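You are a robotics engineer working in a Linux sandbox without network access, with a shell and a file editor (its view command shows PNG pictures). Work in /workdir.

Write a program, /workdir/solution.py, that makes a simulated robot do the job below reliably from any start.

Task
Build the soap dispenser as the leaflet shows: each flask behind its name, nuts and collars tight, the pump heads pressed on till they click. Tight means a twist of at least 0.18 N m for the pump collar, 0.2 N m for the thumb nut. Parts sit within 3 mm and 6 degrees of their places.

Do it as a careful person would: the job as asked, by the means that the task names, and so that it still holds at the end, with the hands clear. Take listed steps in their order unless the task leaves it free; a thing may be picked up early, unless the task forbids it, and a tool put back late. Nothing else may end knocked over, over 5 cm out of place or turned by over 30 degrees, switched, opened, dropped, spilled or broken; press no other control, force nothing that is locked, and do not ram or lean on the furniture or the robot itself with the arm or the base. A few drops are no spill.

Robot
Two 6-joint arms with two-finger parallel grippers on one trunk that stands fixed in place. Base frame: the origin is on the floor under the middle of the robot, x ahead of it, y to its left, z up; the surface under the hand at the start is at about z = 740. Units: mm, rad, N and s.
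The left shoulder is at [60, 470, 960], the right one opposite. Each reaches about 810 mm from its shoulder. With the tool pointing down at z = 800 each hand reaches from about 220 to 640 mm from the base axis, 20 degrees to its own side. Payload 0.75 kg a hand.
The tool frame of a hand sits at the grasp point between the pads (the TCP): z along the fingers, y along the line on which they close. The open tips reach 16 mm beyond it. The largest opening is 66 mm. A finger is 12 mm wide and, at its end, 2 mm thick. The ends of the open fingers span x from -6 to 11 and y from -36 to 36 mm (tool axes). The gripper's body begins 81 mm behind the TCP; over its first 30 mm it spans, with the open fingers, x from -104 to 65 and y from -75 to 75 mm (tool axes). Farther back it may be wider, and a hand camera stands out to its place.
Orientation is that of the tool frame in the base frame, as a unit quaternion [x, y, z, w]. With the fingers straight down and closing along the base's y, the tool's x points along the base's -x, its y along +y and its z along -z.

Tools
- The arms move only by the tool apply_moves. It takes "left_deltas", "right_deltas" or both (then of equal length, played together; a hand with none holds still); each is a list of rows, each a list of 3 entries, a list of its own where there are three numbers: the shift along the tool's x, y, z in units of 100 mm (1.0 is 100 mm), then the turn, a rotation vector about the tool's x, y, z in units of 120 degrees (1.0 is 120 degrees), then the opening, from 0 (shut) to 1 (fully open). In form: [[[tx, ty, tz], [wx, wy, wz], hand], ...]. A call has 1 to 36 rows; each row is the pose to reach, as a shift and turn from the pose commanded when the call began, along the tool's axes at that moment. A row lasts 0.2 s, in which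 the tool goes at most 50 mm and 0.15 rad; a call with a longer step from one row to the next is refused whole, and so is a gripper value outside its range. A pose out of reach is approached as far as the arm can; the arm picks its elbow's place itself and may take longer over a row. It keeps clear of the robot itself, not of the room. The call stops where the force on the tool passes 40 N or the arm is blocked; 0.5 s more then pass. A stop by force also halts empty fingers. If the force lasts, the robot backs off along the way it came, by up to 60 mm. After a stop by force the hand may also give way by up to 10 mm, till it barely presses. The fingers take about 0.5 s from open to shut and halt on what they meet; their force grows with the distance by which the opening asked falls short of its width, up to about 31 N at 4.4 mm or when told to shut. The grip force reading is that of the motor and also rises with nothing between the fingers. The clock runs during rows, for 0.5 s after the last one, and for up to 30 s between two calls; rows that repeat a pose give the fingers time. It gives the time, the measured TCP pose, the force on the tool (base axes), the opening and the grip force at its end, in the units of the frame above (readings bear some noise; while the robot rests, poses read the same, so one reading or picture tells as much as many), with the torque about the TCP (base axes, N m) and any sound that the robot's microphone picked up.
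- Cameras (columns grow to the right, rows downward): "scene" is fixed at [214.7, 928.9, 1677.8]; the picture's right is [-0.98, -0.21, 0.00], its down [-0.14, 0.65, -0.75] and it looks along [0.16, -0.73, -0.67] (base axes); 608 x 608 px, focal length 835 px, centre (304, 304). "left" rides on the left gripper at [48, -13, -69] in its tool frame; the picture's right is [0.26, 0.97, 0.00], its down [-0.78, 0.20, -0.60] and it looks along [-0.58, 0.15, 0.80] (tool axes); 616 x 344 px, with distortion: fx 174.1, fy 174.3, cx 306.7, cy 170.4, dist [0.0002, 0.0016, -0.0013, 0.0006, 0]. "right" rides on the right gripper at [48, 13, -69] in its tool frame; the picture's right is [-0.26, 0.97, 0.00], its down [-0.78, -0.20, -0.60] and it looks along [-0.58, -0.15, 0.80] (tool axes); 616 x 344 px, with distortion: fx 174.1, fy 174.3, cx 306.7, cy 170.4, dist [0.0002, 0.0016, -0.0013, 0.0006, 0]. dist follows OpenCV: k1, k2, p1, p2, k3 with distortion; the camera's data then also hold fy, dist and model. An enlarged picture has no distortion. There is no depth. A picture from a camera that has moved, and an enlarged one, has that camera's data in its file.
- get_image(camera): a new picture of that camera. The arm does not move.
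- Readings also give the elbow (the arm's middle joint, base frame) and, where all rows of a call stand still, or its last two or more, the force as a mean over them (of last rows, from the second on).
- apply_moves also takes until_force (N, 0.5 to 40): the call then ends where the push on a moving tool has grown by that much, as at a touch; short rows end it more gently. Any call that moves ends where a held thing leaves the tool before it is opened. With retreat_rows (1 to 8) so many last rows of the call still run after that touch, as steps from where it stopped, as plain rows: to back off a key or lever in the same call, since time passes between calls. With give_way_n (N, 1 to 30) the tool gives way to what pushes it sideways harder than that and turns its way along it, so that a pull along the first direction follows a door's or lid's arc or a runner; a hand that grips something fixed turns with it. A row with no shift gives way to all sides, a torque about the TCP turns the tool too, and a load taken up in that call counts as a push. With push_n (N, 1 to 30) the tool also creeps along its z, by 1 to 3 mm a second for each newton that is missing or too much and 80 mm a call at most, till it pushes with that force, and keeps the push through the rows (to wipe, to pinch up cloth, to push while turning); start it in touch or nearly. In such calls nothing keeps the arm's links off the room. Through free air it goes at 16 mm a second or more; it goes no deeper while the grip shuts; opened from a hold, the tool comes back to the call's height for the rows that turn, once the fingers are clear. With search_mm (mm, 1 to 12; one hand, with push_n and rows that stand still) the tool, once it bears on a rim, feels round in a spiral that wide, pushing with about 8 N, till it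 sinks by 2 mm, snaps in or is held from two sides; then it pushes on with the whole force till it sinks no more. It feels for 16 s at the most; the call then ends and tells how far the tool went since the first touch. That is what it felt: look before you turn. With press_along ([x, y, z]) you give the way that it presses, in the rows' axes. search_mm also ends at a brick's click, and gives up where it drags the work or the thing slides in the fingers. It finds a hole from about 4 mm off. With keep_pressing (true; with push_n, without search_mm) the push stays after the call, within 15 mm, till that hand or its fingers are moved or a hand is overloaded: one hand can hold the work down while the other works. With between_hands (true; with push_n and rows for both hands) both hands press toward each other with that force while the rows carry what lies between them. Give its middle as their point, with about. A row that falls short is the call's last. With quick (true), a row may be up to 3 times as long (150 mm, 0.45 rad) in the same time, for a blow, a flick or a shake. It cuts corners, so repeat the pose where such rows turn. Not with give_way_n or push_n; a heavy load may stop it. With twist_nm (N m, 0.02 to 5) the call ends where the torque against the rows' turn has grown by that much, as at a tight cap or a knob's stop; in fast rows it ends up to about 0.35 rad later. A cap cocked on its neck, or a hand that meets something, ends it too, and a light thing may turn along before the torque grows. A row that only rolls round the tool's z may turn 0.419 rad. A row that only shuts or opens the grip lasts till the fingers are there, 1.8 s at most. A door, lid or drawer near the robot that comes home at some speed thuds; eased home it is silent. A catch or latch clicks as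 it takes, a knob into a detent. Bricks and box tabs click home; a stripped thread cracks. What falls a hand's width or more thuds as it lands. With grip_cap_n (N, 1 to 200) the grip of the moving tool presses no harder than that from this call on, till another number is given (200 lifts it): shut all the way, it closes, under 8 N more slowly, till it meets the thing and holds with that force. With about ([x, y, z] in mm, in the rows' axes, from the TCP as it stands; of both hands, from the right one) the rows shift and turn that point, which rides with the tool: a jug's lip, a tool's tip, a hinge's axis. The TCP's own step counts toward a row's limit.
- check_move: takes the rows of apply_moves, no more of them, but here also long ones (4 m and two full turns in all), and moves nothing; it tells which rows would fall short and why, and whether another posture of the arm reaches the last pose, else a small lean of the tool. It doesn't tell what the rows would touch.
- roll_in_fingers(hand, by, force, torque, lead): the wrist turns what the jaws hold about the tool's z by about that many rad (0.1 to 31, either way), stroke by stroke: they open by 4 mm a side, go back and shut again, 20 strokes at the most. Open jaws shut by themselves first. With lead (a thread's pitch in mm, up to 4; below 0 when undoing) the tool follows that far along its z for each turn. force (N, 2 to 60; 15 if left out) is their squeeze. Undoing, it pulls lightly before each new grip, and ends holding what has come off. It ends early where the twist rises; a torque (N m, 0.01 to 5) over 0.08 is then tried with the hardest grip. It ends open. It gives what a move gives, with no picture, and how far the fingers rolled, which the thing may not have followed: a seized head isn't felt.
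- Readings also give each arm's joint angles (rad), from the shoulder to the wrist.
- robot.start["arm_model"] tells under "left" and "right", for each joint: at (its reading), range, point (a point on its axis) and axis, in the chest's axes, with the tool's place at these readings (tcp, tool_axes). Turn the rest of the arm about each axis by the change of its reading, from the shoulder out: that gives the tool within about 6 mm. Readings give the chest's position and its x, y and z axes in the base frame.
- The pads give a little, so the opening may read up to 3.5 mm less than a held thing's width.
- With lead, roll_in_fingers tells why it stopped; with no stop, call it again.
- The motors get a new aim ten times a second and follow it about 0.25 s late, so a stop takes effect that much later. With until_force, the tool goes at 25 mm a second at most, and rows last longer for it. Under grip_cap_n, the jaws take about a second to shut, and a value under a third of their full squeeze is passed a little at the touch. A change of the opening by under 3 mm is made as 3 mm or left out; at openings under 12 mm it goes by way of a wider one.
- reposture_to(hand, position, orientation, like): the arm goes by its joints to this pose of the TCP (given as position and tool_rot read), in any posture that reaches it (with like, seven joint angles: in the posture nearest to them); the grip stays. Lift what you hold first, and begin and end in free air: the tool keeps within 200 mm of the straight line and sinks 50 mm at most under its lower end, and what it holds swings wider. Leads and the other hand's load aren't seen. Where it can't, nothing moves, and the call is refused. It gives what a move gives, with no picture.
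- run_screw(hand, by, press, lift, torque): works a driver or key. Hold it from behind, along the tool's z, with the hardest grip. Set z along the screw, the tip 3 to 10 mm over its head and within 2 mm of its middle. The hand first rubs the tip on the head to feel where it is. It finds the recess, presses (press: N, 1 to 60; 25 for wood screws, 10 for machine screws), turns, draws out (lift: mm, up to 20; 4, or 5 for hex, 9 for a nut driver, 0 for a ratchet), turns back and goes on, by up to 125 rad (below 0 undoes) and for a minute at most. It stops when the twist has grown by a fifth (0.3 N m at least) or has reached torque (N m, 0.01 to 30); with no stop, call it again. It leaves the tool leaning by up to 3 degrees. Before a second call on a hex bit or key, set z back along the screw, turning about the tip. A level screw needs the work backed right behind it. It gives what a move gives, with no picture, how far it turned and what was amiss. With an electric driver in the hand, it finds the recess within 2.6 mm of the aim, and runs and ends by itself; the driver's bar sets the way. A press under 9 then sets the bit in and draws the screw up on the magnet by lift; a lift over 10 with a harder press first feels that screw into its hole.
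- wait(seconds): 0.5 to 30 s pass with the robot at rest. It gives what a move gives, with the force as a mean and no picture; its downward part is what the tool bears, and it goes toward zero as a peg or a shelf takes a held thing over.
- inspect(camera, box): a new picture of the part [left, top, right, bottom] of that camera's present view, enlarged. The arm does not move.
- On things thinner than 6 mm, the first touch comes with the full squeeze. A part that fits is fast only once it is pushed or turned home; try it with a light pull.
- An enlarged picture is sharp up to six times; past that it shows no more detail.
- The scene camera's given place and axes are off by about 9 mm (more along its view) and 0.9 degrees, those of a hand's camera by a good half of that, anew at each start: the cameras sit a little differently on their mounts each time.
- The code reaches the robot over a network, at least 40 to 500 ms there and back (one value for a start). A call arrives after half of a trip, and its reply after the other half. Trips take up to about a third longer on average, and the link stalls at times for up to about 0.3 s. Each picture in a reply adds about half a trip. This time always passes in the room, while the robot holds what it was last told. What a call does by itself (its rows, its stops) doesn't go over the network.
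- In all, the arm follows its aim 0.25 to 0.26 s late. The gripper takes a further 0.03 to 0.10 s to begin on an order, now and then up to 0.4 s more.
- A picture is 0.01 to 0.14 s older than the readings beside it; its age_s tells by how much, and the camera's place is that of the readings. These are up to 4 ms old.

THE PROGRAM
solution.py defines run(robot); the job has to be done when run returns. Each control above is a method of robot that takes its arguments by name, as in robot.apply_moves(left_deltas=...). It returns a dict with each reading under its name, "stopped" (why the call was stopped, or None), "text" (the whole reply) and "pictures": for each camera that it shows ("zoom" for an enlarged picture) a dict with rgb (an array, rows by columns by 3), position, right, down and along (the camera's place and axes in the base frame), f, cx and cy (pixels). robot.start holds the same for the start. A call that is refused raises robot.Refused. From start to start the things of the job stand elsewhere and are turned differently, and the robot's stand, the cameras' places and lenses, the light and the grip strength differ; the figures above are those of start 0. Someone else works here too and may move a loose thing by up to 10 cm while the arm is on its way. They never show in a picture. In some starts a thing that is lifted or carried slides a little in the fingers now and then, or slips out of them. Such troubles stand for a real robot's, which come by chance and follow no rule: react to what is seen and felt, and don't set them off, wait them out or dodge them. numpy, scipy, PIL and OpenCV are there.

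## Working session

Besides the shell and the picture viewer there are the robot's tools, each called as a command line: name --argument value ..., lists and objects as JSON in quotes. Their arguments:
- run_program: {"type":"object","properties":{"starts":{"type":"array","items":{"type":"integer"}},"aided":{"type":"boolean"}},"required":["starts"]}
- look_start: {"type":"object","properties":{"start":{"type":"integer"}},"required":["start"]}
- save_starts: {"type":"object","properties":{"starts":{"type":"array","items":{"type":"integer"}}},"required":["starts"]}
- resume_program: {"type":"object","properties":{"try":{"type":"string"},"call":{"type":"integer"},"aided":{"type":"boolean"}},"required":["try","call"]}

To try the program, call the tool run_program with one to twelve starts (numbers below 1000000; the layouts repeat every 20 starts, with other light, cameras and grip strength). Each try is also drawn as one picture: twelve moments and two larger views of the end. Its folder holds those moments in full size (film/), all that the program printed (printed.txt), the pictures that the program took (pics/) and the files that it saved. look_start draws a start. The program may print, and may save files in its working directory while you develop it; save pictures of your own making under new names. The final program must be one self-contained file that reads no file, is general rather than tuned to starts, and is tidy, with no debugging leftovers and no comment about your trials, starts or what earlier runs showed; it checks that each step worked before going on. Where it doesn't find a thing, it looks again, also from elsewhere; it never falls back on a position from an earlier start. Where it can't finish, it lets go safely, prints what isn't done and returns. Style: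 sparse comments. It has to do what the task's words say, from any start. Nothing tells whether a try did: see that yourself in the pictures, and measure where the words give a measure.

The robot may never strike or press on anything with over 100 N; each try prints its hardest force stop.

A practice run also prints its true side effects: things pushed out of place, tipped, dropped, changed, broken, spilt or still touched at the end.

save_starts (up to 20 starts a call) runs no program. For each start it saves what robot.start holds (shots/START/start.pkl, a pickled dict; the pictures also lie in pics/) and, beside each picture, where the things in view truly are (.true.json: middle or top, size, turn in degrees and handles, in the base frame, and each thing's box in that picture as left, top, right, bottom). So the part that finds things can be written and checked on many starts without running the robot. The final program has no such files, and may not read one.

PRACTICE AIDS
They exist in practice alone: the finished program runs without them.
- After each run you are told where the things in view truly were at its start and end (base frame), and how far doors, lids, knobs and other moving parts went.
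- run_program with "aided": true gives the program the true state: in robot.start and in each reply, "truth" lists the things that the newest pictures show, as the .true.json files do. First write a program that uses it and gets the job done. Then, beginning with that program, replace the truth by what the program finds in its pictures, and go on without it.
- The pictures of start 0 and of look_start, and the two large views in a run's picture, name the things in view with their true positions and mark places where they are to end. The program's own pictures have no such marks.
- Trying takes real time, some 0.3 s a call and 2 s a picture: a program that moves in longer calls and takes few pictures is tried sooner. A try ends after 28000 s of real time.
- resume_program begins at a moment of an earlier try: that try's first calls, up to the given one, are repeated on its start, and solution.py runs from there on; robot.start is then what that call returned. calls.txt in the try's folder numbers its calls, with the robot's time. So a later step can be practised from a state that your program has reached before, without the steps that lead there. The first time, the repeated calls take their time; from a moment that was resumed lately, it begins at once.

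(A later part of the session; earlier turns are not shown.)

```bash
cd /workdir && cat src/50_scene.py src/60_plan.py
```

```text
# Seeing the board

FINE = (2.5, 1.5, 1.0, 0.6, 0.4)
COARSE = (6, 5, 4, 3, 2) + FINE
SCATTER = np.random.default_rng(0).normal(size=(600, 6))

# Ranges of lightness, red over green and green over blue, as logarithms relative to the board.
TONES = {'shampoo flask': ((-1.6, -0.7, 0.25), (0.4, -0.15, 1.3)),
         'body wash flask': ((-1.6, 0.33, 0.35), (0.4, 0.9, 1.5)),
         'lotion flask': ((-0.45, 0.02, -0.03), (1.2, 0.2, 0.18)),
         'nut': ((-1.0, 0.0, 0.14), (1.5, 0.45, 1.3)),
         'tray': ((-2.0, -0.03, -0.12), (-0.2, 0.2, 0.1)),
         'head': ((-2.0, -0.06, -0.12), (-0.12, 0.2, 0.1)),
         'yoke': ((-0.4, -0.02, -0.12), (1.5, 0.2, 0.1)),
         'collar': ((-1.0, -0.08, -0.15), (1.5, 0.18, 0.14)),
         'insert': ((-0.6, -0.05, -0.08), (1.5, 0.22, 0.2))}
PERIODS = {'tray': np.pi, 'yoke': np.pi, 'flask': np.pi / 2, 'head': 2 * np.pi}


class Fixture:
    """The stand, or something fixed to the board."""

    def __init__(self, shape):
        self.shape, self.T, self.placed, self.landmark = shape, np.eye(4), shape is BASE, True


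class Thing:
    """A part of the kit. T is None while it is held or not found; a landmark sits at a known place."""

    def __init__(self, kind, name=None, T=None):
        self.kind, self.name, self.T = kind, name or kind, T
        self.placed, self.landmark, self.origin = False, T is not None, T
        self.shape, self.period = SHAPES[kind], PERIODS.get(kind)
        self.skin = self.shape.skin(3.0)
        self.middle, self.top = self.skin[:, 2].mean() * UP, self.skin[:, 2].max() * UP
        self.radius = norm(self.skin[:, :2], axis=1).max()
        self.core = np.random.default_rng(0).choice(self.middle + 0.7 * (self.skin - self.middle), 40, replace=False)

    def settle(self, T, height):
        """Stands the thing upright under where its top was seen."""
        self.T = upright(*apply(T, self.top)[:2], height, yaw_of(T))

    def likeness(self, tones, view, candidates):
        """The share of the thing that has its colour, at each pose in the camera's frame."""
        low, high = TONES[self.name]
        like = np.all((tones > low) & (tones < high), axis=2)
        uv = view.project(apply(candidates, self.core))
        ok = view.inside(uv, 0)
        u, v = np.moveaxis(np.where(ok[..., None], uv + 0.5, 0).astype(int), 2, 0)
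        return (like[v, u] & ok).mean(1)


class Relief:
    """The height of what stands at each place."""
    CELL, CORNER, SIZE = 1.5, np.array([-420.0, -540.0]), (440, 720)

    def __init__(self, skins):
        points = np.vstack(skins)
        tops = np.zeros(self.SIZE, np.float32)
        np.maximum.at(tops, self.cells(points), points[:, 2])
        self.tops = {0: cv2.morphologyEx(tops, cv2.MORPH_CLOSE, np.ones((5, 5), np.uint8))}

    def cells(self, points):
        index = np.round((points[..., :2] - self.CORNER) / self.CELL).astype(int)
        return tuple(index[..., k].clip(0, self.SIZE[k] - 1) for k in (0, 1))

    def height(self, points, margin):
        """The highest top within margin of each point."""
        if margin not in self.tops:
            size = 2 * round(margin / self.CELL) + 1
            self.tops[margin] = cv2.dilate(self.tops[0], cv2.getStructuringElement(cv2.MORPH_ELLIPSE, (size, size)))
        return self.tops[margin][self.cells(points)]


def calibrate_mount(arm, view):
    """Finds where the camera sits on the hand from the fingers in its picture."""
    shape, T = fingers(arm.width), inv(arm.mount)
    candidates = T @ twist(grid(*[span(11, 1.5)] * 3, [0], [0], [0]))
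    T = candidates[rate(view, shape, T, [], candidates, 1.5).argmax()]
    return fit([view], shape, T, [], np.eye(4), [5, 5, 5, 0.02, 0.02, 0.02], (4, 3) + FINE)


def best_fit(views, shape, T, others, frame, spread, enough=0.82):
    """Fits from T and from the likeliest poses round it, until one fit finds enough edges."""
    spread = spread if np.ndim(spread) == 2 else np.diag(np.square(spread))
    best = fit(views, shape, T, others, frame, spread, FINE)
    if best.share < enough:
        candidates = frame @ twist(SCATTER @ np.linalg.cholesky(spread).T) @ inv(frame) @ T
        score = sum(rate(view, shape, T, others, candidates, 1.3 if view.f < 260 else 2.5) for view in views)
        for C in candidates[np.argsort(-score)[:3]]:
            best = max(best, fit(views, shape, C, others, frame, spread, FINE[1:], T), key=lambda seen: seen.share)
    return best


def search(views, shape, T, others, offsets, tries, reaches):
    """Fits from the likeliest of many poses far round T."""
    candidates = T @ twist(offsets)
    score, fits = rate(views[0], shape, T, others, candidates, 2.5), []
    for _ in range(tries):
        C = candidates[score.argmax()]
        fits.append(fit(views, shape, C, others, np.eye(4), [25, 25, 25, 0.07, 0.07, 0.07], reaches))
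        score[norm(candidates[:, :3, 3] - C[:3, 3], axis=1) < 2.5 * reaches[0]] = -1
    return max(fits, key=lambda seen: seen.share)


class Scene:
    def __init__(self):
        self.stand, self.rack, self.board = Fixture(BASE), Fixture(RACK), Fixture(BOARD)
        self.things = [Thing('tray'), *[Thing('flask', name) for name in FLASKS], Thing('yoke', T=YOKE_REST),
                       *[Thing('insert', T=T) for T in RACK_PLACES],
                       *[Thing(kind) for kind in 2 * ['nut'] + 3 * ['head'] + 3 * ['collar']]]

    def standing(self, but=()):
        return [thing for thing in self.things if thing.T is not None and thing not in but]

    def loose(self, name):
        return [thing for thing in self.things if thing.name == name and not thing.placed]

    def relief(self, but=()):
        fixed = [BASE_SKIN, apply(self.board.T, BOARD_SKIN)]
        return Relief(fixed + [apply(thing.T, thing.skin) for thing in self.standing(but)])

    def landmarks(self):
        return [self.stand, self.rack, self.board] + [thing for thing in self.things if thing.landmark]

    def blockers(self, arm, sought):
        """What may hide the sought things from the arm's camera."""
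        to_camera, hand = inv(arm.camera), inv(arm.mount)
        others = [(fingers(arm.width), hand, 1.0)]
        if arm.held and arm.held not in sought:
            others.append((arm.held.shape, hand @ arm.load, 1.0))
        return others + [(other.shape, to_camera @ other.T, -0.25 if other.landmark else 0.5)
                         for other in [self.stand, self.rack] + self.standing() if other not in sought]

    @staticmethod
    def noise(arm, seen):
        """The covariance of a sighting, in the hand's frame."""
        R, p = arm.mount[:3, :3], arm.mount[:3, 3]
        to_hand = np.block([[R, np.cross(p, R.T).T], [np.zeros((3, 3)), R]])
        return to_hand @ (4 * seen.cov + np.diag([0.15] * 3 + [0.001] * 3) ** 2) @ to_hand.T

    def take_in(self, arm, seen, on_stand=True):
        """Refines the calibration; where that shifts the board, what lies on it goes along."""
        calibration = arm.calibration
        calibration.update(arm.q, inv(arm.mount @ seen.T), self.noise(arm, seen), on_stand)
        motion = calibration.board(calibration.state) @ inv(self.board.T)
        for thing in [self.board, self.rack] + [thing for thing in self.standing() if not on_plate(thing.T)]:
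            thing.T = motion @ thing.T

    def locate(self, arm, views):
        """Searches the pictures for the board with the stand, wherever it is."""
        marks = self.landmarks()
        offsets = grid(span(140, 7), span(160, 7), [0], [0], [0], span(rad(16), rad(4)))
        group = Group([(mark.shape, mark.T) for mark in marks])
        return search(views, group, inv(arm.camera), self.blockers(arm, marks), offsets, 6, COARSE)

    def sight(self, arm, views, marks):
        """Fits landmarks near where they are expected and, if that works, refines the calibration."""
        group, on_stand = Group([(mark.shape, mark.T) for mark in marks]), self.stand in marks
        T, others = inv(arm.camera), self.blockers(arm, marks)
        spread = 2 * arm.calibration.spread(arm.q, on_stand) + np.diag([0.7, 0.7, 0.7, 0.002, 0.002, 0.002]) ** 2
        seen = best_fit(views, group, T, others, inv(arm.mount), spread)
        seen = fit(views, group, seen.T, others, np.eye(4), [4, 4, 4, 0.015, 0.015, 0.015], FINE[-2:], T)
        if on_stand and arm.calibration.loose and seen.share < 0.72 and seen.count > 40:
            offsets = grid(span(30, 3), span(30, 3), [0], [0], [0], span(rad(8), rad(2)))
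            afar = search(views, group, T, others, offsets, 2, COARSE[3:])
            level = lean_of(arm.camera @ afar.T) < 0.025 and abs(apply(arm.camera @ afar.T, PIVOT)[2] - PIVOT[2]) < 4
            if level and afar.share > max(seen.share + 0.08, 0.65) and afar.count > 120:
                arm.calibration.loosen(10)
                self.take_in(arm, afar)
                return True
        miss = untwist(arm.mount @ seen.T @ arm.hand)
        if miss @ inv(spread + self.noise(arm, seen)) @ miss < 16:
            good = seen.count > 80 and seen.share > 0.62 or seen.count > 35 and seen.share > 0.8
        else:
            good = seen.count > 150 and seen.share > 0.82
        if good:
            self.take_in(arm, seen, on_stand)
        return good

    def sight_each(self, arm, views):
        """Sights the board and then the stand; tells whether the stand was found."""
        arm.calibration.loosen(0.3)
        self.sight(arm, views, [mark for mark in self.landmarks() if not mark.placed])
        return self.sight(arm, views, [mark for mark in self.landmarks() if mark.placed])

    def match(self, arm, views, thing, T, frame, spread):
        """Fits a thing near T. All poses, the fit's too, are in the stand's frame."""
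        to_camera, others = inv(arm.camera), self.blockers(arm, [thing])
        seen = best_fit(views, thing.shape, to_camera @ T, others, to_camera @ frame, spread, 0.88)
        seen.T = arm.camera @ seen.T
        return seen

    def match_resting(self, arm, views, thing, T, shift=3.0, height=1.2, lean=0.004):
        turn = 0.15 if thing.kind == 'head' else 0.7 * shift / thing.radius if thing.period else 0.001
        return self.match(arm, views, thing, T, pose(T[:3, 3]), [shift, shift, height, lean, lean, turn])

    def visible(self, arm, view, points):
        X = apply(inv(arm.camera), points)
        shown = view.inside(view.project(X)) & (X[:, 2] > 30)
        shown[shown] = ~fingers(arm.width).hides(arm.mount[:3, 3], apply(arm.mount, X[shown]), 1.0)
        return shown

    def tones(self, arm, view):
        board = apply(self.board.T, grid(np.arange(-235, 70, 10), span(330, 10), [BOARD_TOP]))
        uv = view.project(apply(inv(arm.camera), board[self.visible(arm, view, board)])).astype(int)
        level = np.log(view.tone - 37)
        level -= np.median(level[uv[:, 1], uv[:, 0]] if len(uv) > 20 else level.reshape(-1, 3), axis=0)
        return np.dstack([level.mean(2), level[..., 0] - level[..., 1], level[..., 1] - level[..., 2]])

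    def candidates(self, arm, views, thing):
        """The likeliest poses of the thing among the free places that the first view shows."""
        view, to_camera, tones = views[0], inv(arm.camera), self.tones(arm, views[0])
        step = 3.0 if thing.radius < 20 else 4.0
        spots = grid(np.arange(-280, 120, step), span(420, step))
        spots = apply(self.board.T, np.c_[spots, floor_at(*spots.T)])
        spots = spots[self.visible(arm, view, spots + thing.middle)]
        spots = spots[self.relief([thing]).height(spots, 6) < BOARD_TOP]
        found = []
        for yaw in np.arange(0, thing.period, 7 / thing.radius) if thing.period else [0.0]:
            poses = upright(*spots.T, yaw)
            like = thing.likeness(tones, view, to_camera @ poses)
            poses, like = poses[like > 0.45], like[like > 0.45]
            cells = np.unique(np.round(poses[:, :2, 3] / 90), axis=0, return_inverse=True)[1].ravel()
            for cell in np.unique(cells):
                here = np.flatnonzero(cells == cell)
                C = to_camera @ poses[here]
                score = rate(view, thing.shape, C[len(C) // 2], [], C, 1.3, 90) + 0.1 * like[here]
                found += [(score[k], poses[here[k]]) for k in np.argsort(-score)[:12]]
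        distinct = []
        for _, T in sorted(found, key=lambda entry: -entry[0]):
            if len(distinct) < 4 and all(np.abs(apply(T, thing.core) - apply(U, thing.core)).max() > 9 for U in distinct):
                distinct.append(T)
        return distinct


# Planning

class Grasps:
    """How a kind of part is handled.

    grips lists where the fingertips close on it, with the azimuth; poses are the hand's, by tilt and grip.
    Heights count from its seat: it is free at clear, meets a rim at entry and may be let go below slack.
    play is how far to the side of the seat it may come to rest.
    """
    TIPS = np.array([2.0, 0.0, 16.0])

    def __init__(self, grips, width, spare, clear, entry, slack, play=4.5, tilts=(10, 20, 30, 37, 44), best_tilt=35):
        self.width, self.opening, self.least = width, width + 2 * spare, max(width - 4.5, 0.8)
        self.clear, self.entry, self.slack, self.play = clear, entry, slack, play
        self.poses = np.array([[aim(point, rad(azimuth), rad(tilt), self.TIPS) for point, azimuth in grips] for tilt in tilts])
        self.bias = ((np.array(tilts)[:, None] - best_tilt) / 25.0) ** 2


def all_round(z):
    return [((0, 0, z), azimuth) for azimuth in range(0, 360, 10)]


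DETOUR_COST = 2.5
STEEP = (10, 20, 30, 37, 44, 52, 60)
GRASPS = {
    'tray': Grasps([((x, -42 * m, 7), 90 * m) for x in (-19.8, 19.8) for m in (-1, 1)],
                   width=2.5, spare=8, clear=20, entry=4.3, slack=2.6, play=2.6, best_tilt=20),
    'flask': Grasps(all_round(99), width=24, spare=8, clear=52, entry=35.3, slack=5, play=2.6, tilts=STEEP, best_tilt=30),
    'yoke': Grasps([((0, 0, -0.5), 90), ((0, 0, -0.5), -90)],
                   width=41.4, spare=7, clear=40, entry=24, slack=7, play=2.6, tilts=(30, 37, 44), best_tilt=40),
    'nut': Grasps(all_round(6), width=26.3, spare=6, clear=24, entry=7.1, slack=3),
    'insert': Grasps(all_round(106.5), width=13.9, spare=8, clear=115, entry=36, slack=5, tilts=STEEP),
    'collar': Grasps(all_round(6), width=33.4, spare=5, clear=32, entry=11, slack=2.8),
    'head': Grasps([grip for grip in all_round(12) if abs(grip[1] % 180 - 90) > 50],
                   width=24.9, spare=6, clear=28, entry=10.4, slack=2.8)}


def reach_cost(arm, H):
    q = arm.calibration.joints(H)
    cost = (np.maximum(1.0 - q[..., 2], 0) / 0.4) ** 2 + (q[..., 3] / 1.3) ** 2 + (np.maximum(0.6 - q[..., 4], 0) / 0.3) ** 2
    return np.where(np.all((q > LOW_LIMITS) & (q < HIGH_LIMITS), axis=-1), cost, np.inf)


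def room_cost(relief, H, opening, floor=BOARD_TOP):
    """A cost for how near the hand comes to things at each pose and on its way straight up."""
    skin = hand_skin(opening)
    points = apply(H, skin)
    points[..., 2] -= 0.8 + 0.04 * (16 - skin[:, 2])
    cost = np.where(points[..., 2].min(1) < floor, np.inf, 0.0)
    for margin, penalty in ((1.5, np.inf), (3, 3.0), (6, 1.5), (9, 0.8), (15, 0.4)):
        cost[np.any(points[..., 2] < relief.height(points, margin), axis=1)] += penalty
    return cost


def pose_cost(arm, relief, H, opening, clear):
    flat = H.reshape(-1, 4, 4)
    cost = np.maximum(reach_cost(arm, flat), reach_cost(arm, raised(flat, clear)))
    free = np.isfinite(cost)
    if free.any():
        cost[free] += room_cost(relief, flat[free], opening)
    return cost.reshape(H.shape[:-2])


class Move:
    """One arm takes a thing with the hand at grasp, in the thing's frame, and sets it down at target."""

    def __init__(self, cost, thing=None, arm=None, grasp=None, target=None):
        self.cost, self.thing, self.arm, self.grasp, self.target = cost, thing, arm, grasp, target
        self.direct = True


def plan_move(arm, relief, thing, source, target):
    grasps = GRASPS[thing.kind]
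    taking = pose_cost(arm, relief, source @ grasps.poses, grasps.opening, grasps.clear) + grasps.bias
    if not np.isfinite(taking).any():
        return Move(np.inf)
    if thing.period is None:
        setting = pose_cost(arm, relief, target @ grasps.poses, grasps.opening, grasps.clear)
        tilt = np.argmin(taking.min(1) + setting.min(1))
        take, put = taking[tilt].argmin(), setting[tilt].argmin()
        return Move(taking[tilt, take] + setting[tilt, put], thing, arm, grasps.poses[tilt, take],
                    target @ upright(0, 0, 0, rad(10) * (put - take)))
    moves = []
    for yaw in np.arange(0, 6.28, thing.period):
        turned = target @ upright(0, 0, 0, yaw)
        cost = taking + pose_cost(arm, relief, turned @ grasps.poses, grasps.opening, grasps.clear)
        moves.append(Move(cost.min(), thing, arm, grasps.poses[np.unravel_index(cost.argmin(), cost.shape)], turned))
    return min(moves, key=lambda move: move.cost)


def resting_places(scene, relief, thing):
    """Where the thing can be set down for a while, to change hands or grips."""
    if thing.kind == 'insert':
        seats = [upright(0, y, INSERT_SEAT) for y in POCKETS]
        return [T for T in seats if all(norm((T - other.T)[:3, 3]) > 10 for other in scene.standing() if other.kind == 'insert')]
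    yaws = np.arange(0, thing.period, np.pi / 4) if thing.period else [0.0]
    places = [upright(x, y, BOARD_TOP, yaw) for x, y, yaw in grid((-190, -140), (-130, -40, 40, 130), yaws)]
    return [T for T in places if relief.height(apply(T, thing.skin), 15).max() < BOARD_TOP]


def plan(scene, arms, thing, target):
    """The first move on the cheapest way to the target."""
    relief = scene.relief([thing])

    def best(source, end):
        return min((plan_move(arm, relief, thing, source, end) for arm in arms), key=lambda move: move.cost)

    move = best(thing.T, target)
    if move.cost > DETOUR_COST + 0.5:
        places = [T for T in resting_places(scene, relief, thing) if norm((T - target)[:3, 3]) > 10]
        for rest, T in sorted(((best(T, target).cost + DETOUR_COST, T) for T in places), key=lambda entry: entry[0]):
            if rest >= move.cost:
                break
            first = best(thing.T, T)
            first.cost, first.direct = first.cost + rest, False
            move = min(move, first, key=lambda option: option.cost)
    return move


def plan_strokes(scene, arms, thing, seat):
    """The grasp from which a clockwise stroke goes best, with the angle of that stroke."""
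    relief, grasps, options = scene.relief([thing]), GRASPS[thing.kind], []
    for arm in arms:
        cost = pose_cost(arm, relief, seat @ grasps.poses, grasps.opening, 10) + 0.5 * grasps.bias
        worst = cost
        for steps in range(1, 13):
            worst = np.maximum(worst, np.roll(cost, steps, axis=1))
            grasp = grasps.poses[np.unravel_index(worst.argmin(), worst.shape)]
            options.append((Move(worst.min() + 25 / steps, thing, arm, grasp, seat), rad(10) * steps))
    return min(options, key=lambda option: option[0].cost)
```

```bash
cd /workdir && cat src/70_work.py src/80_job.py src/90_run.py
```

```text
# Handling parts

LEFT_KINDS, RIGHT_KINDS = ('tray', 'flask'), ('nut', 'head', 'collar')
SNUG, TIGHT, BARELY_TIGHT = 0.15, 0.28, 0.22


class Worker:
    """The two arms and what they know of the board."""

    def __init__(self, robot):
        self.scene = Scene()
        self.arms = self.left, self.right = Arm(robot, 'left'), Arm(robot, 'right')
        self.active, self.stand_seen = None, False

    def use(self, arm):
        """Clears the other arm out of the way."""
        if self.active is not arm:
            other = self.right if arm is self.left else self.left
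            self.park(other)
            arm.calibration.adopt(other.calibration)
            self.active = arm

    def park(self, arm):
        q = arm.chain.inverse(aim((330, -480 * arm.chain.sign, 1050), 0, 0))
        if np.abs(arm.q - q).max() > 0.1:
            self.travel(arm, arm.calibration.hand(q))

    def travel(self, arm, H):
        """Goes up, over everything and down to the hand pose H."""
        relief, start = self.scene.relief(), arm.hand
        skin = hand_skin(max(arm.width, arm.opening))[::3]
        if arm.held:
            skin = np.vstack([skin, apply(arm.load, arm.held.skin)])
        tall = any(thing.kind == 'flask' and not thing.placed and thing is not arm.held for thing in self.scene.things)
        floor = NECK_TOP if tall else 780
        for level in range(780, 1200, 15):
            ends = [raised(T, max(0, level - apply(T, skin)[:, 2].min())) for T in (start, H)]
            over = np.linspace(arm.joints(ends[0]), arm.joints(ends[1]), 25)
            points = apply(np.array([arm.calibration.hand(q) for q in over]), skin)
            if np.all(points[..., 2] > np.maximum(relief.height(points, 24), floor) + 22):
                break
        arm.move(arm.line(start, ends[0]) + [over[-1]] + arm.line(ends[1], H), 32)

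    def look(self, arm, points):
        """Pictures of the whole view and of the points, after which the calibration is fresh."""
        views = [arm.picture(), arm.picture(points)]
        self.stand_seen = self.scene.sight_each(arm, views)
        return views

    def view_from(self, arm, spot, azimuth, tilt, distance):
        """Turns the camera on a spot; azimuth counts from straight ahead toward the other arm."""
        self.use(arm)
        arm.opening = FULL_WIDTH
        anchor = arm.mount[:3, 3] * (1, 0, 1) + distance * np.array([-0.24, 0, 0.97])
        self.travel(arm, aim(spot, arm.chain.sign * rad(azimuth), rad(tilt), anchor))

    def calibrate(self, arm):
        """Finds the stand, the camera's place on the hand and the joints' offsets."""
        scene, side = self.scene, -arm.chain.sign
        for spot in ((-40, 0, 770), (-80, 60 * side, 770), (0, -30 * side, 790)):
            self.view_from(arm, spot, 25, 20, 370)
            views = [arm.picture(), arm.picture(grid((-160, 80), (-200, 200), [770]))]
            mount = calibrate_mount(arm, views[0])
            if mount.share > 0.75:
                arm.mount = inv(mount.T)
                seen = scene.locate(arm, views)
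                if seen.share > 0.66 and seen.count > 500:
                    scene.take_in(arm, seen)
                    break
        else:
            return False
        for spot, azimuth, tilt, distance in (((-20, 0, 790), 45, 35, 260), ((-20, 60 * side, 790), 5, 35, 260),
                                              ((-130, 0, 760), 20, 8, 310)):
            self.view_from(arm, spot, azimuth, tilt, distance)
            views = [arm.picture(), arm.picture(np.array(spot) + grid((-90, 90), (-120, 120), [0]))]
            scene.sight(arm, views, scene.landmarks())
        return True

    def survey(self, arm, spot, azimuth, tilt, wanted):
        """Checks the loose things in view, and searches for the missing ones of the wanted kinds."""
        scene = self.scene
        self.view_from(arm, spot, azimuth, tilt, 310)
        views = self.look(arm, np.array(spot) + grid((-110, 110), (-130, 130), [0]))
        for thing in scene.standing():
            if not thing.placed and scene.visible(arm, views[0], apply(thing.T, thing.core)).all():
                seen = scene.match_resting(arm, views, thing, thing.T, 2.0)
                if seen.share < 0.7 and seen.count > 0:
                    seen = self.examine(arm, thing, thing.T)
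                    if seen.share < 0.55 and seen.count > 0:
                        thing.T, thing.landmark = None, False
        missed = set()
        for thing in scene.things:
            if thing.T is None and thing.kind in wanted and thing.name not in missed:
                for T in scene.candidates(arm, views, thing):
                    seen = self.examine(arm, thing, T)
                    if seen.share > 0.7 and seen.count > 60:
                        thing.T = upright(*seen.T[:2, 3], T[2, 3], yaw_of(seen.T))
                        break
                else:
                    missed.add(thing.name)

    def examine(self, arm, thing, T):
        return self.scene.match_resting(arm, [arm.picture(apply(T, thing.skin))], thing, T)

    def find(self, name):
        """Looks from one place after another until loose things of this name have been seen."""
        wanted = self.scene.loose(name)
        kind = wanted[0].kind
        near = [(arm, (-130, -240 * arm.chain.sign, 760), 10, 8) for arm in self.arms]
        far = [(arm, (-20, -245 * arm.chain.sign, 790), 10, 18) for arm in self.arms]
        middle = [(arm, (-150, -30 * arm.chain.sign, 760), 25, 10) for arm in self.arms]
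        aslant = [(arm, (-60, -280 * arm.chain.sign, 770), 50, 10) for arm in self.arms]
        places = (far + near if kind in ('flask', 'insert') else near + far) + middle + aslant
        known = [thing.T[:2, 3] for thing in wanted if thing.T is not None]
        if known:
            places.sort(key=lambda place: norm(place[1][:2] - np.mean(known, axis=0)))
        else:
            places.sort(key=lambda place: (place[0] is self.left) != (kind in LEFT_KINDS))
        for arm, spot, azimuth, tilt in places:
            self.survey(arm, spot, azimuth, tilt, (LEFT_KINDS if arm is self.left else RIGHT_KINDS) + (kind,))
            found = [thing for thing in wanted if thing.T is not None]
            if found:
                return found
        raise Trouble(f'no {name} was found')

    def reach_for(self, move):
        """Brings the open fingers round the thing."""
        arm, thing, grasps = move.arm, move.thing, GRASPS[move.thing.kind]
        self.use(arm)
        arm.opening = grasps.opening
        over = min(thing.skin[:, 2].max() - apply(move.grasp, Grasps.TIPS)[2] + 6, 25)
        self.travel(arm, raised(thing.T @ move.grasp, over + 32))
        for close in (False, True):
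            views = self.look(arm, apply(thing.T, thing.skin))
            seen = self.scene.match_resting(arm, views, thing, thing.T, 2.0 if close else 3.0)
            if seen.share < 0.6 or seen.count < 40:
                thing.T, thing.landmark = None, False
                raise Trouble(f'the {thing.name} is not where it was')
            thing.T = seen.T if lean_of(thing.T) > 0.03 else upright(*seen.T[:3, 3], yaw_of(seen.T))
            if not close:
                arm.move(arm.line(arm.hand, raised(thing.T @ move.grasp, over)), 10)
        arm.lower(Grasps.TIPS, apply(thing.T @ move.grasp, Grasps.TIPS), 1.4)

    @staticmethod
    def clasp(arm, thing):
        grasps = GRASPS[thing.kind]
        arm.calibration.loosen(0.6)
        arm.grip(0)
        if not grasps.least < arm.width < grasps.width + 1.5:
            arm.grip(grasps.opening)
            raise Trouble(f'the fingers missed the {thing.name}')

    def take(self, move):
        arm, thing = move.arm, move.thing
        self.reach_for(move)
        miss = inv(arm.hand) @ thing.T @ move.grasp
        self.clasp(arm, thing)
        centred = pose(apply(miss, Grasps.TIPS) * (1, 0, 1), rot_y(rotvec(miss[:3, :3])[1])) @ pose(-Grasps.TIPS)
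        arm.held, arm.load, arm.clicked = thing, centred @ inv(move.grasp), False
        if not on_plate(thing.T):
            thing.origin = inv(self.scene.board.T) @ thing.T
        thing.T, thing.landmark = None, False

    def check_load(self, arm):
        """Sees how the thing sits in the fingers, where it may have slid."""
        thing = arm.held
        views = self.look(arm, apply(arm.hand @ arm.load, thing.skin))
        side = np.array([0.3, 0.004]) if thing.kind == 'tray' else np.array([1, 0.02])
        fits = []
        for shift, turn in ((2, 0.05), (6, 0.2)):
            spread = [shift, side[0], shift, side[1], turn, side[1]]
            fits.append(self.scene.match(arm, views, thing, arm.hand @ arm.load, arm.hand @ pose(Grasps.TIPS), spread))
            if fits[0].share > 0.72:
                break
        seen = max(fits, key=lambda seen: seen.share)
        if seen.share < 0.5:
            raise Trouble(f'the {thing.name} has slipped')
        arm.load = inv(arm.hand) @ seen.T

    def hover(self, arm, target):
        """Takes the held thing over the target and lines it up; where it hides the stand, looks from aside first."""
        def over(back, up):
            return pose((-back, 0, GRASPS[arm.held.kind].clear + up)) @ target @ inv(arm.load)

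        self.travel(arm, over(55 * (arm.held.kind == 'yoke' and on_plate(target)), 14))
        self.check_load(arm)
        if on_plate(target) and not self.stand_seen:
            arm.move(arm.line(arm.hand, over(70, 25)), 15)
            self.check_load(arm)
        arm.move(arm.line(arm.hand, over(0, 10)) + [arm.joints(over(0, 0))], 8)
        self.check_load(arm)
        if arm.held.period:
            arm.turn_to(target @ inv(arm.load), Grasps.TIPS, 1.5)

    def centre_on(self, arm, hosts, target):
        """The target, moved onto the tops of the parts that take the held thing, as they stand now."""
        views = [arm.picture(apply(hosts[0].T, hosts[0].top) + grid((-12, 12), (-12, 12), (-35, 0)))]
        for host in hosts:
            seen = self.scene.match_resting(arm, views, host, host.T, 1.2, 0.5)
            if seen.share > 0.7 and seen.count > 30:
                host.settle(seen.T, host.T[2, 3])
        x, y = np.average([host.T[:2, 3] for host in hosts], axis=0, weights=(2, 1)[:len(hosts)])
        return upright(x, y, target[2, 3], yaw_of(target))

    @staticmethod
    def wiggle(arm, point, size):
        """Slides a blocked thing round in a spiral, outward and back; tells whether it has dropped."""
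        start, out = apply(arm.hand, point), arm.outward()
        turn = np.linspace(0, 8 * np.pi, 33)[1:, None]
        swell = np.sin(turn / 8)
        offsets = swell * (size * np.cos(turn) * np.cross(UP, out) + (0.8 + 0.3 * size) * np.sin(turn) * out)
        yaws = swell * rad(0.27 * size) * np.sin(0.6 * turn)
        arm.nudge(*about(start, upright(*offsets.T, *yaws.T)))
        return apply(arm.hand, point)[2] < start[2] - 1.8

    def feel_in(self, arm, target, entry):
        """Lowers the held thing by feel; tells whether it went home."""
        kind, slack = arm.held.kind, GRASPS[arm.held.kind].slack
        lead = apply(inv(arm.load), Grasps.TIPS) * (1, 1, 0) if kind == 'tray' else 70 * UP * (kind == 'insert')
        point, goal = apply(arm.load, lead), apply(target, lead)
        # The tray goes in with its gripped corner well inside the rails and is then drawn against them.
        corner = np.sign(goal - target[:3, 3]) * (1, 1, 0) * (kind == 'tray' and entry > 0)
        aimed = goal - 1.2 * corner
        arm.calibration.loosen(1.5)
        height = arm.lower(point, aimed, -3, entry)
        for size in (4, 6.5, 9.5):
            if entry and slack < height < entry + 6:
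                if self.wiggle(arm, point, size):
                    height = arm.lower(point, aimed, -3, entry)
                else:
                    arm.shift(0.65 * (aimed - apply(arm.hand, point)) * (1, 1, 0))
        if height < slack and corner.any():
            for _ in range(5):
                arm.shift(0.55 * (goal + 3 * corner - apply(arm.hand, point)) * (1, 1, 0) - 0.5 * UP)
        return height < slack

    def let_go(self, arm, thing):
        arm.relax()
        arm.grip(GRASPS[thing.kind].opening)
        if arm.held:
            arm.held, thing.T = None, arm.hand @ arm.load
        arm.move(arm.line(arm.hand, raised(arm.hand, 35)), 12)

    def set_down(self, move, hosts=()):
        """Tries the target and places close round it until the held thing goes home; a head has to click."""
        arm, kind, fitted = move.arm, move.thing.kind, on_plate(move.target)
        entry = GRASPS[kind].entry if fitted or kind == 'insert' else 0
        for x, y in (0, 0), (0, 0), (1.4, 0), (-1.4, 0), (0, 1.4), (0, -1.4):
            self.hover(arm, move.target)
            if hosts and move.direct:
                move.target = self.centre_on(arm, hosts, move.target)
            if self.feel_in(arm, pose((x, y, 0)) @ move.target, entry):
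                if kind != 'head' or not fitted or self.press(arm):
                    return True
        return False

    def put_back(self, arm):
        """Sets the held thing down where it came from or, if that is out of reach, at another free place."""
        thing, scene = arm.held, self.scene
        places = np.array([scene.board.T @ thing.origin] + resting_places(scene, scene.relief(), thing))
        place = places[np.isfinite(reach_cost(arm, places @ inv(arm.load))).argmax()]
        self.set_down(Move(0, thing, arm, inv(arm.load), place))
        self.let_go(arm, thing)
        self.sits(arm, thing, place)

    def sits(self, arm, thing, seat):
        """Looks where the thing has come to rest, if need be from a second place; tells whether that is the seat."""
        left, play = thing.T, GRASPS[thing.kind].play
        for afar in (False, True):
            if afar:
                self.view_from(arm, apply(seat, thing.middle), 25, 25, 170 + thing.radius)
            views = self.look(arm, np.vstack([apply(T, thing.skin) for T in (seat, left)]))
            seen = self.scene.match_resting(arm, views, thing, seat, 1.5, 1.0)
            if seen.share < 0.85:
                other = self.scene.match_resting(arm, views, thing, left, 3.0, 3.0, 0.06)
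                seen = other if other.share > seen.share + 0.08 else seen
            thing.T = seen.T if seen.share > 0.55 and seen.count > 30 else None
            off = inv(seat) @ seen.T
            if thing.T is not None and np.abs(off[:2, 3]).max() < play and off[2, 3] < 2.6 and lean_of(off) < 0.04:
                thing.settle(seen.T, seat[2, 3])
                return True
        return False

    def back_off(self):
        """After a mishap: finds out whether the hand still holds anything, and lifts it."""
        arm = self.active
        if arm.held:
            arm.grip(0)
            if arm.width < GRASPS[arm.held.kind].least:
                arm.held = None
        if not arm.held:
            arm.grip(min(max(arm.width + 10, arm.opening), FULL_WIDTH))
        arm.move(arm.line(arm.hand, raised(arm.hand, 35)), 12)

    def screw(self, thing, seat, turns):
        """Turns a nut or collar down, stroke by stroke, until it withstands the tightening twist."""
        move, stroke = plan_strokes(self.scene, self.arms, thing, seat)
        arm, grasps = move.arm, GRASPS[thing.kind]
        if not np.isfinite(move.cost):
            raise Trouble(f'no hand can turn the {thing.name}')
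        thing.T = pose(thing.T[:3, 3])
        self.reach_for(move)
        home, dip, turned, snug, slips = thing.T[:2, 3], 3.0, 0.0, False, 0
        while turned < 2 * np.pi * turns:
            self.clasp(arm, thing)
            H, axis, tight = arm.hand, thing.T[:3, 3], max(TIGHT - 0.03 * slips, BARELY_TIGHT)
            angle, pace, limit = (min(stroke, 0.8), 0.05, tight) if snug else (stroke, 0.14, SNUG)
            # Each stroke bears down a little and draws the stand back to where it was.
            path = arm.arc(H, axis, -angle, np.r_[(home - axis[:2]).clip(-4, 4), -dip])
            stopped = not arm.play(arm.rows(path, turn=pace), twist_nm=limit)
            if stopped and snug:
                break
            angle = wrap(azimuth_of(thing.T @ move.grasp) - azimuth_of(arm.hand))
            dip = np.clip(dip + 0.7 * (arm.hand - H)[2, 3], 3, 7)
            if stopped:
                arm.relax()
            else:
                slips = slips + 1 if snug else 0
            turned, snug = turned + max(angle, 0.3), stopped
            arm.grip(grasps.opening)
            turned_grasp = about(axis, upright(0, 0, 0, -angle)) @ thing.T @ move.grasp
            arm.move(arm.arc(turned_grasp, axis, angle), turn=0.14, trust=0.6)
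            seen = self.scene.match_resting(arm, [arm.picture(apply(thing.T, thing.skin))], thing, thing.T, 1.0, 2.0)
            if seen.share > 0.6:
                thing.T = pose(seen.T[:3, 3])
        self.let_go(arm, thing)
        return turned < 2 * np.pi * turns

    @staticmethod
    def press(arm):
        """Presses the held head straight down, harder and harder until it clicks."""
        rest, push = arm.q + arm.lead(arm.q, np.zeros(6)), arm.strain(arm.load[:3, 3], -UP)
        for force in (8, 14, 19, 23, 27, 31, 35):
            if arm.clicked:
                break
            arm.play([rest + (force - 2) * push, rest + force * push])
        arm.play([rest + part * force * push for part in (0.7, 0.4, 0.1)])
        return arm.clicked


# The job

NUT_START, NUT_SEAT, COLLAR_START, COLLAR_SEAT, HEAD_SEAT = 865.0, 859.1, 872.9, 866.9, 898.2
MIDDLE_FIRST = (1, 0, 2)


class Job(Worker):
    def __init__(self, robot):
        super().__init__(robot)
        self.mishaps = Trouble, robot.Refused
        self.seats = {}

    def persist(self, attempt, tries, failure):
        """Repeats an attempt until it succeeds."""
        troubled = False
        for _ in range(tries):
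            try:
                if troubled:
                    self.back_off()
                troubled = False
                if attempt():
                    return
            except self.mishaps as mishap:
                troubled = True
                print('Trying again:', mishap)
        raise Trouble(failure)

    def put(self, name, seat, *hosts):
        """Brings a loose part of this name to the seat, which lies on the hosts; a head is pressed on as well."""
        move = None

        def attempt():
            nonlocal move
            if not self.active.held:
                choices = [move.thing] if move and move.thing.T is not None else self.find(name)
                move = min((plan(self.scene, self.arms, thing, seat) for thing in choices), key=lambda m: m.cost)
                if not np.isfinite(move.cost):
                    move = None
                    raise Trouble(f'no hand can take the {name}')
                self.take(move)
            arm, thing = move.arm, move.thing
            if not self.set_down(move, hosts):
                self.put_back(arm)
                return False
            self.let_go(arm, thing)
            return (self.sits(arm, thing, move.target) or thing.kind == 'head') and move.direct

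        self.persist(attempt, 8, f'the {name} did not go into its place')
        thing = move.thing
        thing.placed, thing.landmark = True, thing.kind in ('flask', 'yoke')
        self.seats[thing] = move.target
        return thing

    def tighten(self, thing, height, turns):
        seat = upright(*thing.T[:2, 3], height)

        def attempt():
            if thing.T is None:
                thing.T = seat
            tight = self.screw(thing, seat, turns + 2)
            return self.sits(self.active, thing, seat) and tight

        self.persist(attempt, 4, f'the {thing.name} did not get tight')
        self.seats[thing] = seat

    def point_spout(self, head):
        """Turns a head that does not point over the tray."""
        seat = self.seats[head]

        def attempt():
            if head.T is None:
                head.T = seat
            elif abs(yaw_of(head.T)) < rad(2.5):
                return True
            relief = self.scene.relief([head])
            move = min((plan_move(arm, relief, head, head.T, seat) for arm in self.arms), key=lambda m: m.cost)
            self.reach_for(move)
            arm, aligned = move.arm, about(head.T[:3, 3], upright(0, 0, 0, -yaw_of(head.T))) @ move.arm.hand
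            self.clasp(arm, head)
            arm.turn_to(aligned, Grasps.TIPS)
            self.let_go(arm, head)
            self.sits(arm, head, seat)
            return head.T is not None and abs(yaw_of(head.T)) < rad(3.5)

        self.persist(attempt, 3, 'a spout does not point over the tray')

    def placed(self, kind):
        """The parts of this kind on the stand, from left to right."""
        return sorted((thing for thing in self.seats if thing.kind == kind), key=lambda thing: -self.seats[thing][1, 3])

    def find_stand(self):
        for arm in (self.right, self.left):
            self.persist(lambda: self.calibrate(arm), 2, f'the {arm.side} camera did not find the stand')

    def set_tray(self):
        self.put('tray', upright(TRAY_X, 0, PLATE_TOP))

    def set_flasks(self):
        for name, y in zip(FLASKS, POCKETS):
            self.put(name, upright(0, y, PLATE_TOP))

    def set_yoke(self):
        x, y = 0.7 * np.mean([flask.T[:2, 3] for flask in self.placed('flask')], axis=0)
        self.put('yoke', upright(x, y, POST_TOP))

    def screw_nuts(self):
        for y in STUDS:
            self.tighten(self.put('nut', upright(0, y, NUT_START)), NUT_SEAT, 6)

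    def set_inserts(self):
        for flask in self.placed('flask'):
            self.put('insert', upright(*flask.T[:2, 3], INSERT_SEAT), flask)

    def screw_collars(self):
        for k in MIDDLE_FIRST:
            flask, insert = self.placed('flask')[k], self.placed('insert')[k]
            self.tighten(self.put('collar', upright(*flask.T[:2, 3], COLLAR_START), insert, flask), COLLAR_SEAT, 3)

    def press_heads(self):
        for k in MIDDLE_FIRST:
            insert, collar = self.placed('insert')[k], self.placed('collar')[k]
            self.point_spout(self.put('head', upright(*collar.T[:2, 3], HEAD_SEAT), insert, collar))

    def clear_hands(self):
        for arm in self.arms:
            self.park(arm)

    def give_up(self):
        """Sets down what the hand still holds and takes both hands away."""
        try:
            self.back_off()
            if self.active.held:
                self.put_back(self.active)
            self.clear_hands()
        except self.mishaps as mishap:
            print('The hands are not clear:', mishap)

    def steps(self):
        return [('finding the stand', self.find_stand), ('the drip tray', self.set_tray), ('the flasks', self.set_flasks),
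                ('the yoke', self.set_yoke), ('the thumb nuts', self.screw_nuts), ('the pump inserts', self.set_inserts),
                ('the collars', self.screw_collars), ('the pump heads', self.press_heads), ('clearing the hands', self.clear_hands)]


def run(robot):
    job = Job(robot)
    steps = job.steps()
    for k, (_, step) in enumerate(steps):
        try:
            step()
        except job.mishaps as mishap:
            print('Giving up:', mishap)
            print('Not done:', ', '.join(name for name, _ in steps[k:]))
            job.give_up()
            return
    print('The soap dispenser is built.')
```

```bash
cd /workdir && cat w/dv.py w/ed.py w/ev.sh w/seg.sh w/build.py
```

```text
# development layer: logging, overlays, checkpoints
import pickle,time,base64,zlib,traceback
np.set_printoptions(precision=1,suppress=True,linewidth=200)
_p=print
DV=dict(n=0,clock=0,k=0,t0=time.time())
def print(*a): _p('[%d %.0fs]'%(DV['n'],DV['clock']),*a,file=open('out.txt','a'),flush=True)
def T6(T): return untwist(T)*[1,1,1,57.3,57.3,57.3]
def v3(x): return ' '.join('%.1f'%a for a in x)
class Counting:
    def __init__(s,r): s.r=r;s.start=r.start;s.Refused=r.Refused
    def __getattr__(s,name):
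        f=getattr(s.r,name)
        def g(**k):
            t0=time.time();rep=f(**k);DV[name]=DV.get(name,0)+time.time()-t0;DV['n']+=1;DV['clock']=rep.get('clock',DV['clock'])
            if DV['clock']>2600: raise RuntimeError('sim time cap')
            if 'truth' in rep: DV['truth']=rep['truth']
            t=rep.get('text','')
            if name!='inspect':
                open('calls.log','a').write('#%d %s %s\n%s\n'%(DV['n'],name,{a:(len(b) if 'deltas' in a else b) for a,b in k.items()},t))
            for l in t.split('\n'):
                if 'heard' in l or name!='inspect' and not l.startswith(('clock','left_','right_','chest')) and 'joints allow' not in l and l.strip(): print('   TEXT',l[:150])
            return rep
        return g
def overlay(view,shape,T,others,tag):
    im=(255*(view.rgb[:,:,::-1]/255.)**.7).astype('uint8').copy()
    P,D,n=seen_edges(shape,T,others)
    for u,v in np.round(view.outline(apply(T,P),D@T[:3,:3].T,n,4)[1]).astype(int): im[v,u:u+2]=(0,0,255)
    DV['k']+=1;cv2.imwrite('o%04d_%d_%s.jpg'%(DV['n'],DV['k']%10,tag),im,[1,85])
_match=Scene.match
def match(self,arm,views,thing,T,frame,spread):
    seen=_match(self,arm,views,thing,T,frame,spread)
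    if not DV.get('survey') or len(views)==1:
        print('  match',thing.name,'%.2f/%d'%(seen.share,seen.count),v3(T6(inv(frame)@seen.T@inv(T)@frame)),'@',v3(T[:3,3]))
        overlay(views[-1],thing.shape,inv(arm.camera)@seen.T,self.blockers(arm,[thing]),thing.kind)
    return seen
Scene.match=match
_sight=Scene.sight;_noise=Scene.noise
def noise(arm,seen): DV['seen']=seen;return _noise(arm,seen)
Scene.noise=staticmethod(noise)
def sight(self,arm,views,marks):
    H=arm.hand;lo=arm.calibration.loose;g=_sight(self,arm,views,marks);s=DV['seen'];st=self.stand in marks;c=arm.calibration.state
    print('  sight',arm.side,g,'SB'[not st]+'L'*int(lo and st),'%.2f/%d'%(s.share,s.count),v3(apply(arm.hand,(0,0,30))-apply(H,(0,0,30))),'|',v3(T6(arm.hand@inv(H))[3:]),('| slid '+v3([c[18],c[19],deg(c[20])]))*st)
    if not g and st and s.count>60: overlay(views[0],Group([(m.shape,m.T) for m in marks]),s.T,self.blockers(arm,marks),'bad')
    return g
Scene.sight=sight
def trace(cls,name,before=None,after=None):
    f=getattr(cls,name);static=isinstance(cls.__dict__.get(name),staticmethod)
    def g(*a,**k):
        b=a if static else a[1:]
        if before: print(name,before(*b))
        r=f(*a,**k)
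        if after: print(name,'->',r,after(*b))
        return r
    setattr(cls,name,staticmethod(g) if static else g)
def ft(A): return 'F %s T %s'%(v3(A.reply[A.side+'_ft_force']),A.reply[A.side+'_wrist_torque'])
trace(Worker,'reach_for',lambda m:'%s %s cost %.1f direct %s tilt %.0f az %.0f at %s'%(m.thing.name,m.arm.side,m.cost,m.direct,deg(np.arccos(-m.grasp[2,2])),deg(azimuth_of(m.thing.T@m.grasp)),v3(m.thing.T[:3,3])),
      lambda m:v3(apply(m.arm.hand,Grasps.TIPS)-apply(m.thing.T@m.grasp,Grasps.TIPS)))
trace(Worker,'take',None,lambda m:'width %.1f'%m.arm.width)
trace(Worker,'sits',None,lambda A,th,seat:'%s %s'%(th.name,'lost' if th.T is None else v3(T6(inv(seat)@th.T))))
trace(Worker,'press',None,lambda A:v3(T6(A.hand@A.load))+' '+ft(A))
trace(Worker,'back_off',lambda:'')
trace(Worker,'screw',None,lambda th,*a:th.name)
trace(Job,'put',lambda name,seat,*h:'%s %s ========'%(name,v3(seat[:3,3])))
_survey=Worker.survey
def survey(self,arm,spot,*a):
    print('survey',arm.side,spot);DV['survey']=1
    try: _survey(self,arm,spot,*a)
    finally: DV['survey']=0
Worker.survey=survey
_feel=Worker.feel_in;_nudge=Arm.nudge;_play=Arm.play
def nudge(self,*a):
    _nudge(self,*a)
    if DV.get('feel') is not None: DV['tr']+='|'+'w'*(len(a)>1)+v3(apply(self.hand,DV['feel'][1])-DV['feel'][0])+' f%.0f'%self.push
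Arm.nudge=nudge
def play(self,*a,**k):
    a0=azimuth_of(self.hand);p0=apply(self.hand,Grasps.TIPS);r=_play(self,*a,**k)
    if 'twist_nm' in k: print('  stroke %.2f'%k['twist_nm'],r,'%.0f'%deg(wrap(a0-azimuth_of(self.hand))),'tips',v3(p0),'>',v3(apply(self.hand,Grasps.TIPS)-p0),ft(self),self.width)
    return r
Arm.play=play
trace(Worker,'put_back',lambda A:'TEXT')
_centre=Worker.centre_on
def centre_on(self,arm,hosts,target):
    T=_centre(self,arm,hosts,target);print('  centre',v3((T-target)[:2,3]));return T
Worker.centre_on=centre_on
def feel_in(self,arm,target,entry):
    p=apply(inv(arm.load),Grasps.TIPS)*(1,1,0) if arm.held.kind=='tray' else 70*UP*(arm.held.kind=='insert')
    print('  pose err',v3(T6(inv(target)@arm.hand@arm.load)),'az %.0f'%deg(azimuth_of(arm.hand)));DV['feel']=apply(target,p),apply(arm.load,p);DV['tr']='';r=None
    try: r=_feel(self,arm,target,entry);return r
    finally: DV['feel']=None;print('  feel',arm.held.kind,r,DV['tr'],'rot',v3(T6(inv(target)@arm.hand@arm.load)[3:]))
Worker.feel_in=feel_in
def checkpoint(W,tag):
    th=W.scene.things;ix=lambda t:None if t is None else th.index(t)
    st=dict(n=DV['n'],things=[{k:v for k,v in t.__dict__.items() if k in('T','placed','landmark','origin')} for t in th],board=W.scene.board.T,active=W.active and W.active.side,seats={ix(t):T for t,T in W.seats.items()},tag=tag,
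      arms=[dict({k:getattr(A,k) for k in('command','opening','load','size','mount','q','width','clicked','push')},held=ix(A.held),cal={k:getattr(A.calibration,k) for k in('start','last','state','cov')},lens=(A.lens.f,A.lens.centre)) for A in W.arms])
    pickle.dump(st,open('ck_%s.pkl'%tag,'wb'));print('CHECKPOINT',tag,DV['n'])
def worker(robot):
    robot=Counting(robot)
    if 'STATE' not in globals(): return Job(robot)
    st=pickle.loads(zlib.decompress(base64.b64decode(STATE)))
    st=min(st,key=lambda s:sum(np.abs(Chain(sd).forward(a['q'])[:3,3]-robot.start[sd+'_position']).max() for sd,a in zip(('left','right'),s['arms'])))
    W=Job.__new__(Job);W.scene=Scene();DV['n']=st['n'];W.arms=[];W.mishaps=Trouble,robot.Refused;DV['tag']=st['tag']
    W.scene.board.T=W.scene.rack.T=st['board'];W.stand_seen=False
    W.seats={W.scene.things[i]:T for i,T in st['seats'].items()}
    for t,d in zip(W.scene.things,st['things']): t.__dict__.update(d)
    for side,d in zip(('left','right'),st['arms']):
        A=Arm.__new__(Arm);A.robot,A.side,A.chain=robot,side,Chain(side);A.__dict__.update(d)
        A.held=None if d['held'] is None else W.scene.things[d['held']]
        A.calibration=Calibration(A.chain,np.eye(4));A.calibration.__dict__.update(d['cal'])
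        A.lens=View.__new__(View);A.lens.f,A.lens.centre=d['lens'];A.reply=robot.start;W.arms.append(A)
    W.left,W.right=W.arms;W.active=st['active'] and getattr(W,st['active']);return W
def steps(W,skip=()):
    S=W.steps();names=[f.__name__ for _,f in S]
    for _,f in S[names.index(DV['tag'])+1 if 'tag' in DV else 0:]:
        if f.__name__ in skip: continue
        try: f()
        except Trouble as t:
            print('STEP FAILED',f.__name__,t)
            W.give_up();return
        checkpoint(W,f.__name__)
def main(W): steps(W)
def run(robot):
    try: main(worker(robot))
    except Exception: print(traceback.format_exc())
    print('END real %.0f'%(time.time()-DV['t0']),'moves %.0f pics %.0f'%(DV.get('apply_moves',0),DV.get('inspect',0)))
import re
def sub(f,a,b):
    s=open(f).read();assert s.count(a)==1,(f,a,s.count(a));open(f,'w').write(s.replace(a,b))
def cut(f,a,b,new):
    s=open(f).read();i=s.index(a);j=s.index(b,i) if b else len(s);open(f,'w').write(s[:i]+new+s[j:])
#!/bin/bash
# events of a run
for d in runs/$1_start*; do echo "== $d"; grep -E "Trying again|STEP FAILED|Traceback|END|TEXT|sits -> False|feel [a-z]* False|sight [a-z]* False" $d/out.txt | grep -vE "heard: snap|torque grew|stops so far" | cut -c1-${2:-110} | head -${3:-30}; done
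#!/bin/bash
# lines of a run's log between two calls
awk -v a=$2 -v b=$3 '{if (match($0,/^\[[0-9]+ /)) {n=substr($0,2,RLENGTH-2)+0; p=1} else p=0; if (p && n>=a && n<=b) print}' runs/$1/out.txt | grep -vE "torque grew|stops so far" | cut -c1-${4:-400}
import glob,sys,base64,zlib,pickle
s=''.join(open(f).read() for f in sorted(glob.glob('/workdir/src/*.py')))
st=[pickle.load(open(f,'rb')) for f in sys.argv[1:] if f.endswith('.pkl')]
if st: s+='\nSTATE=%r\n'%base64.b64encode(zlib.compress(pickle.dumps(st)));print('calls',[a['n'] for a in st])
for f in sys.argv[1:]:
    if f.endswith('.py'): s+='\n\n'+open(f).read()
compile(s,'s','exec');open('/workdir/solution.py','w').write(s)
```

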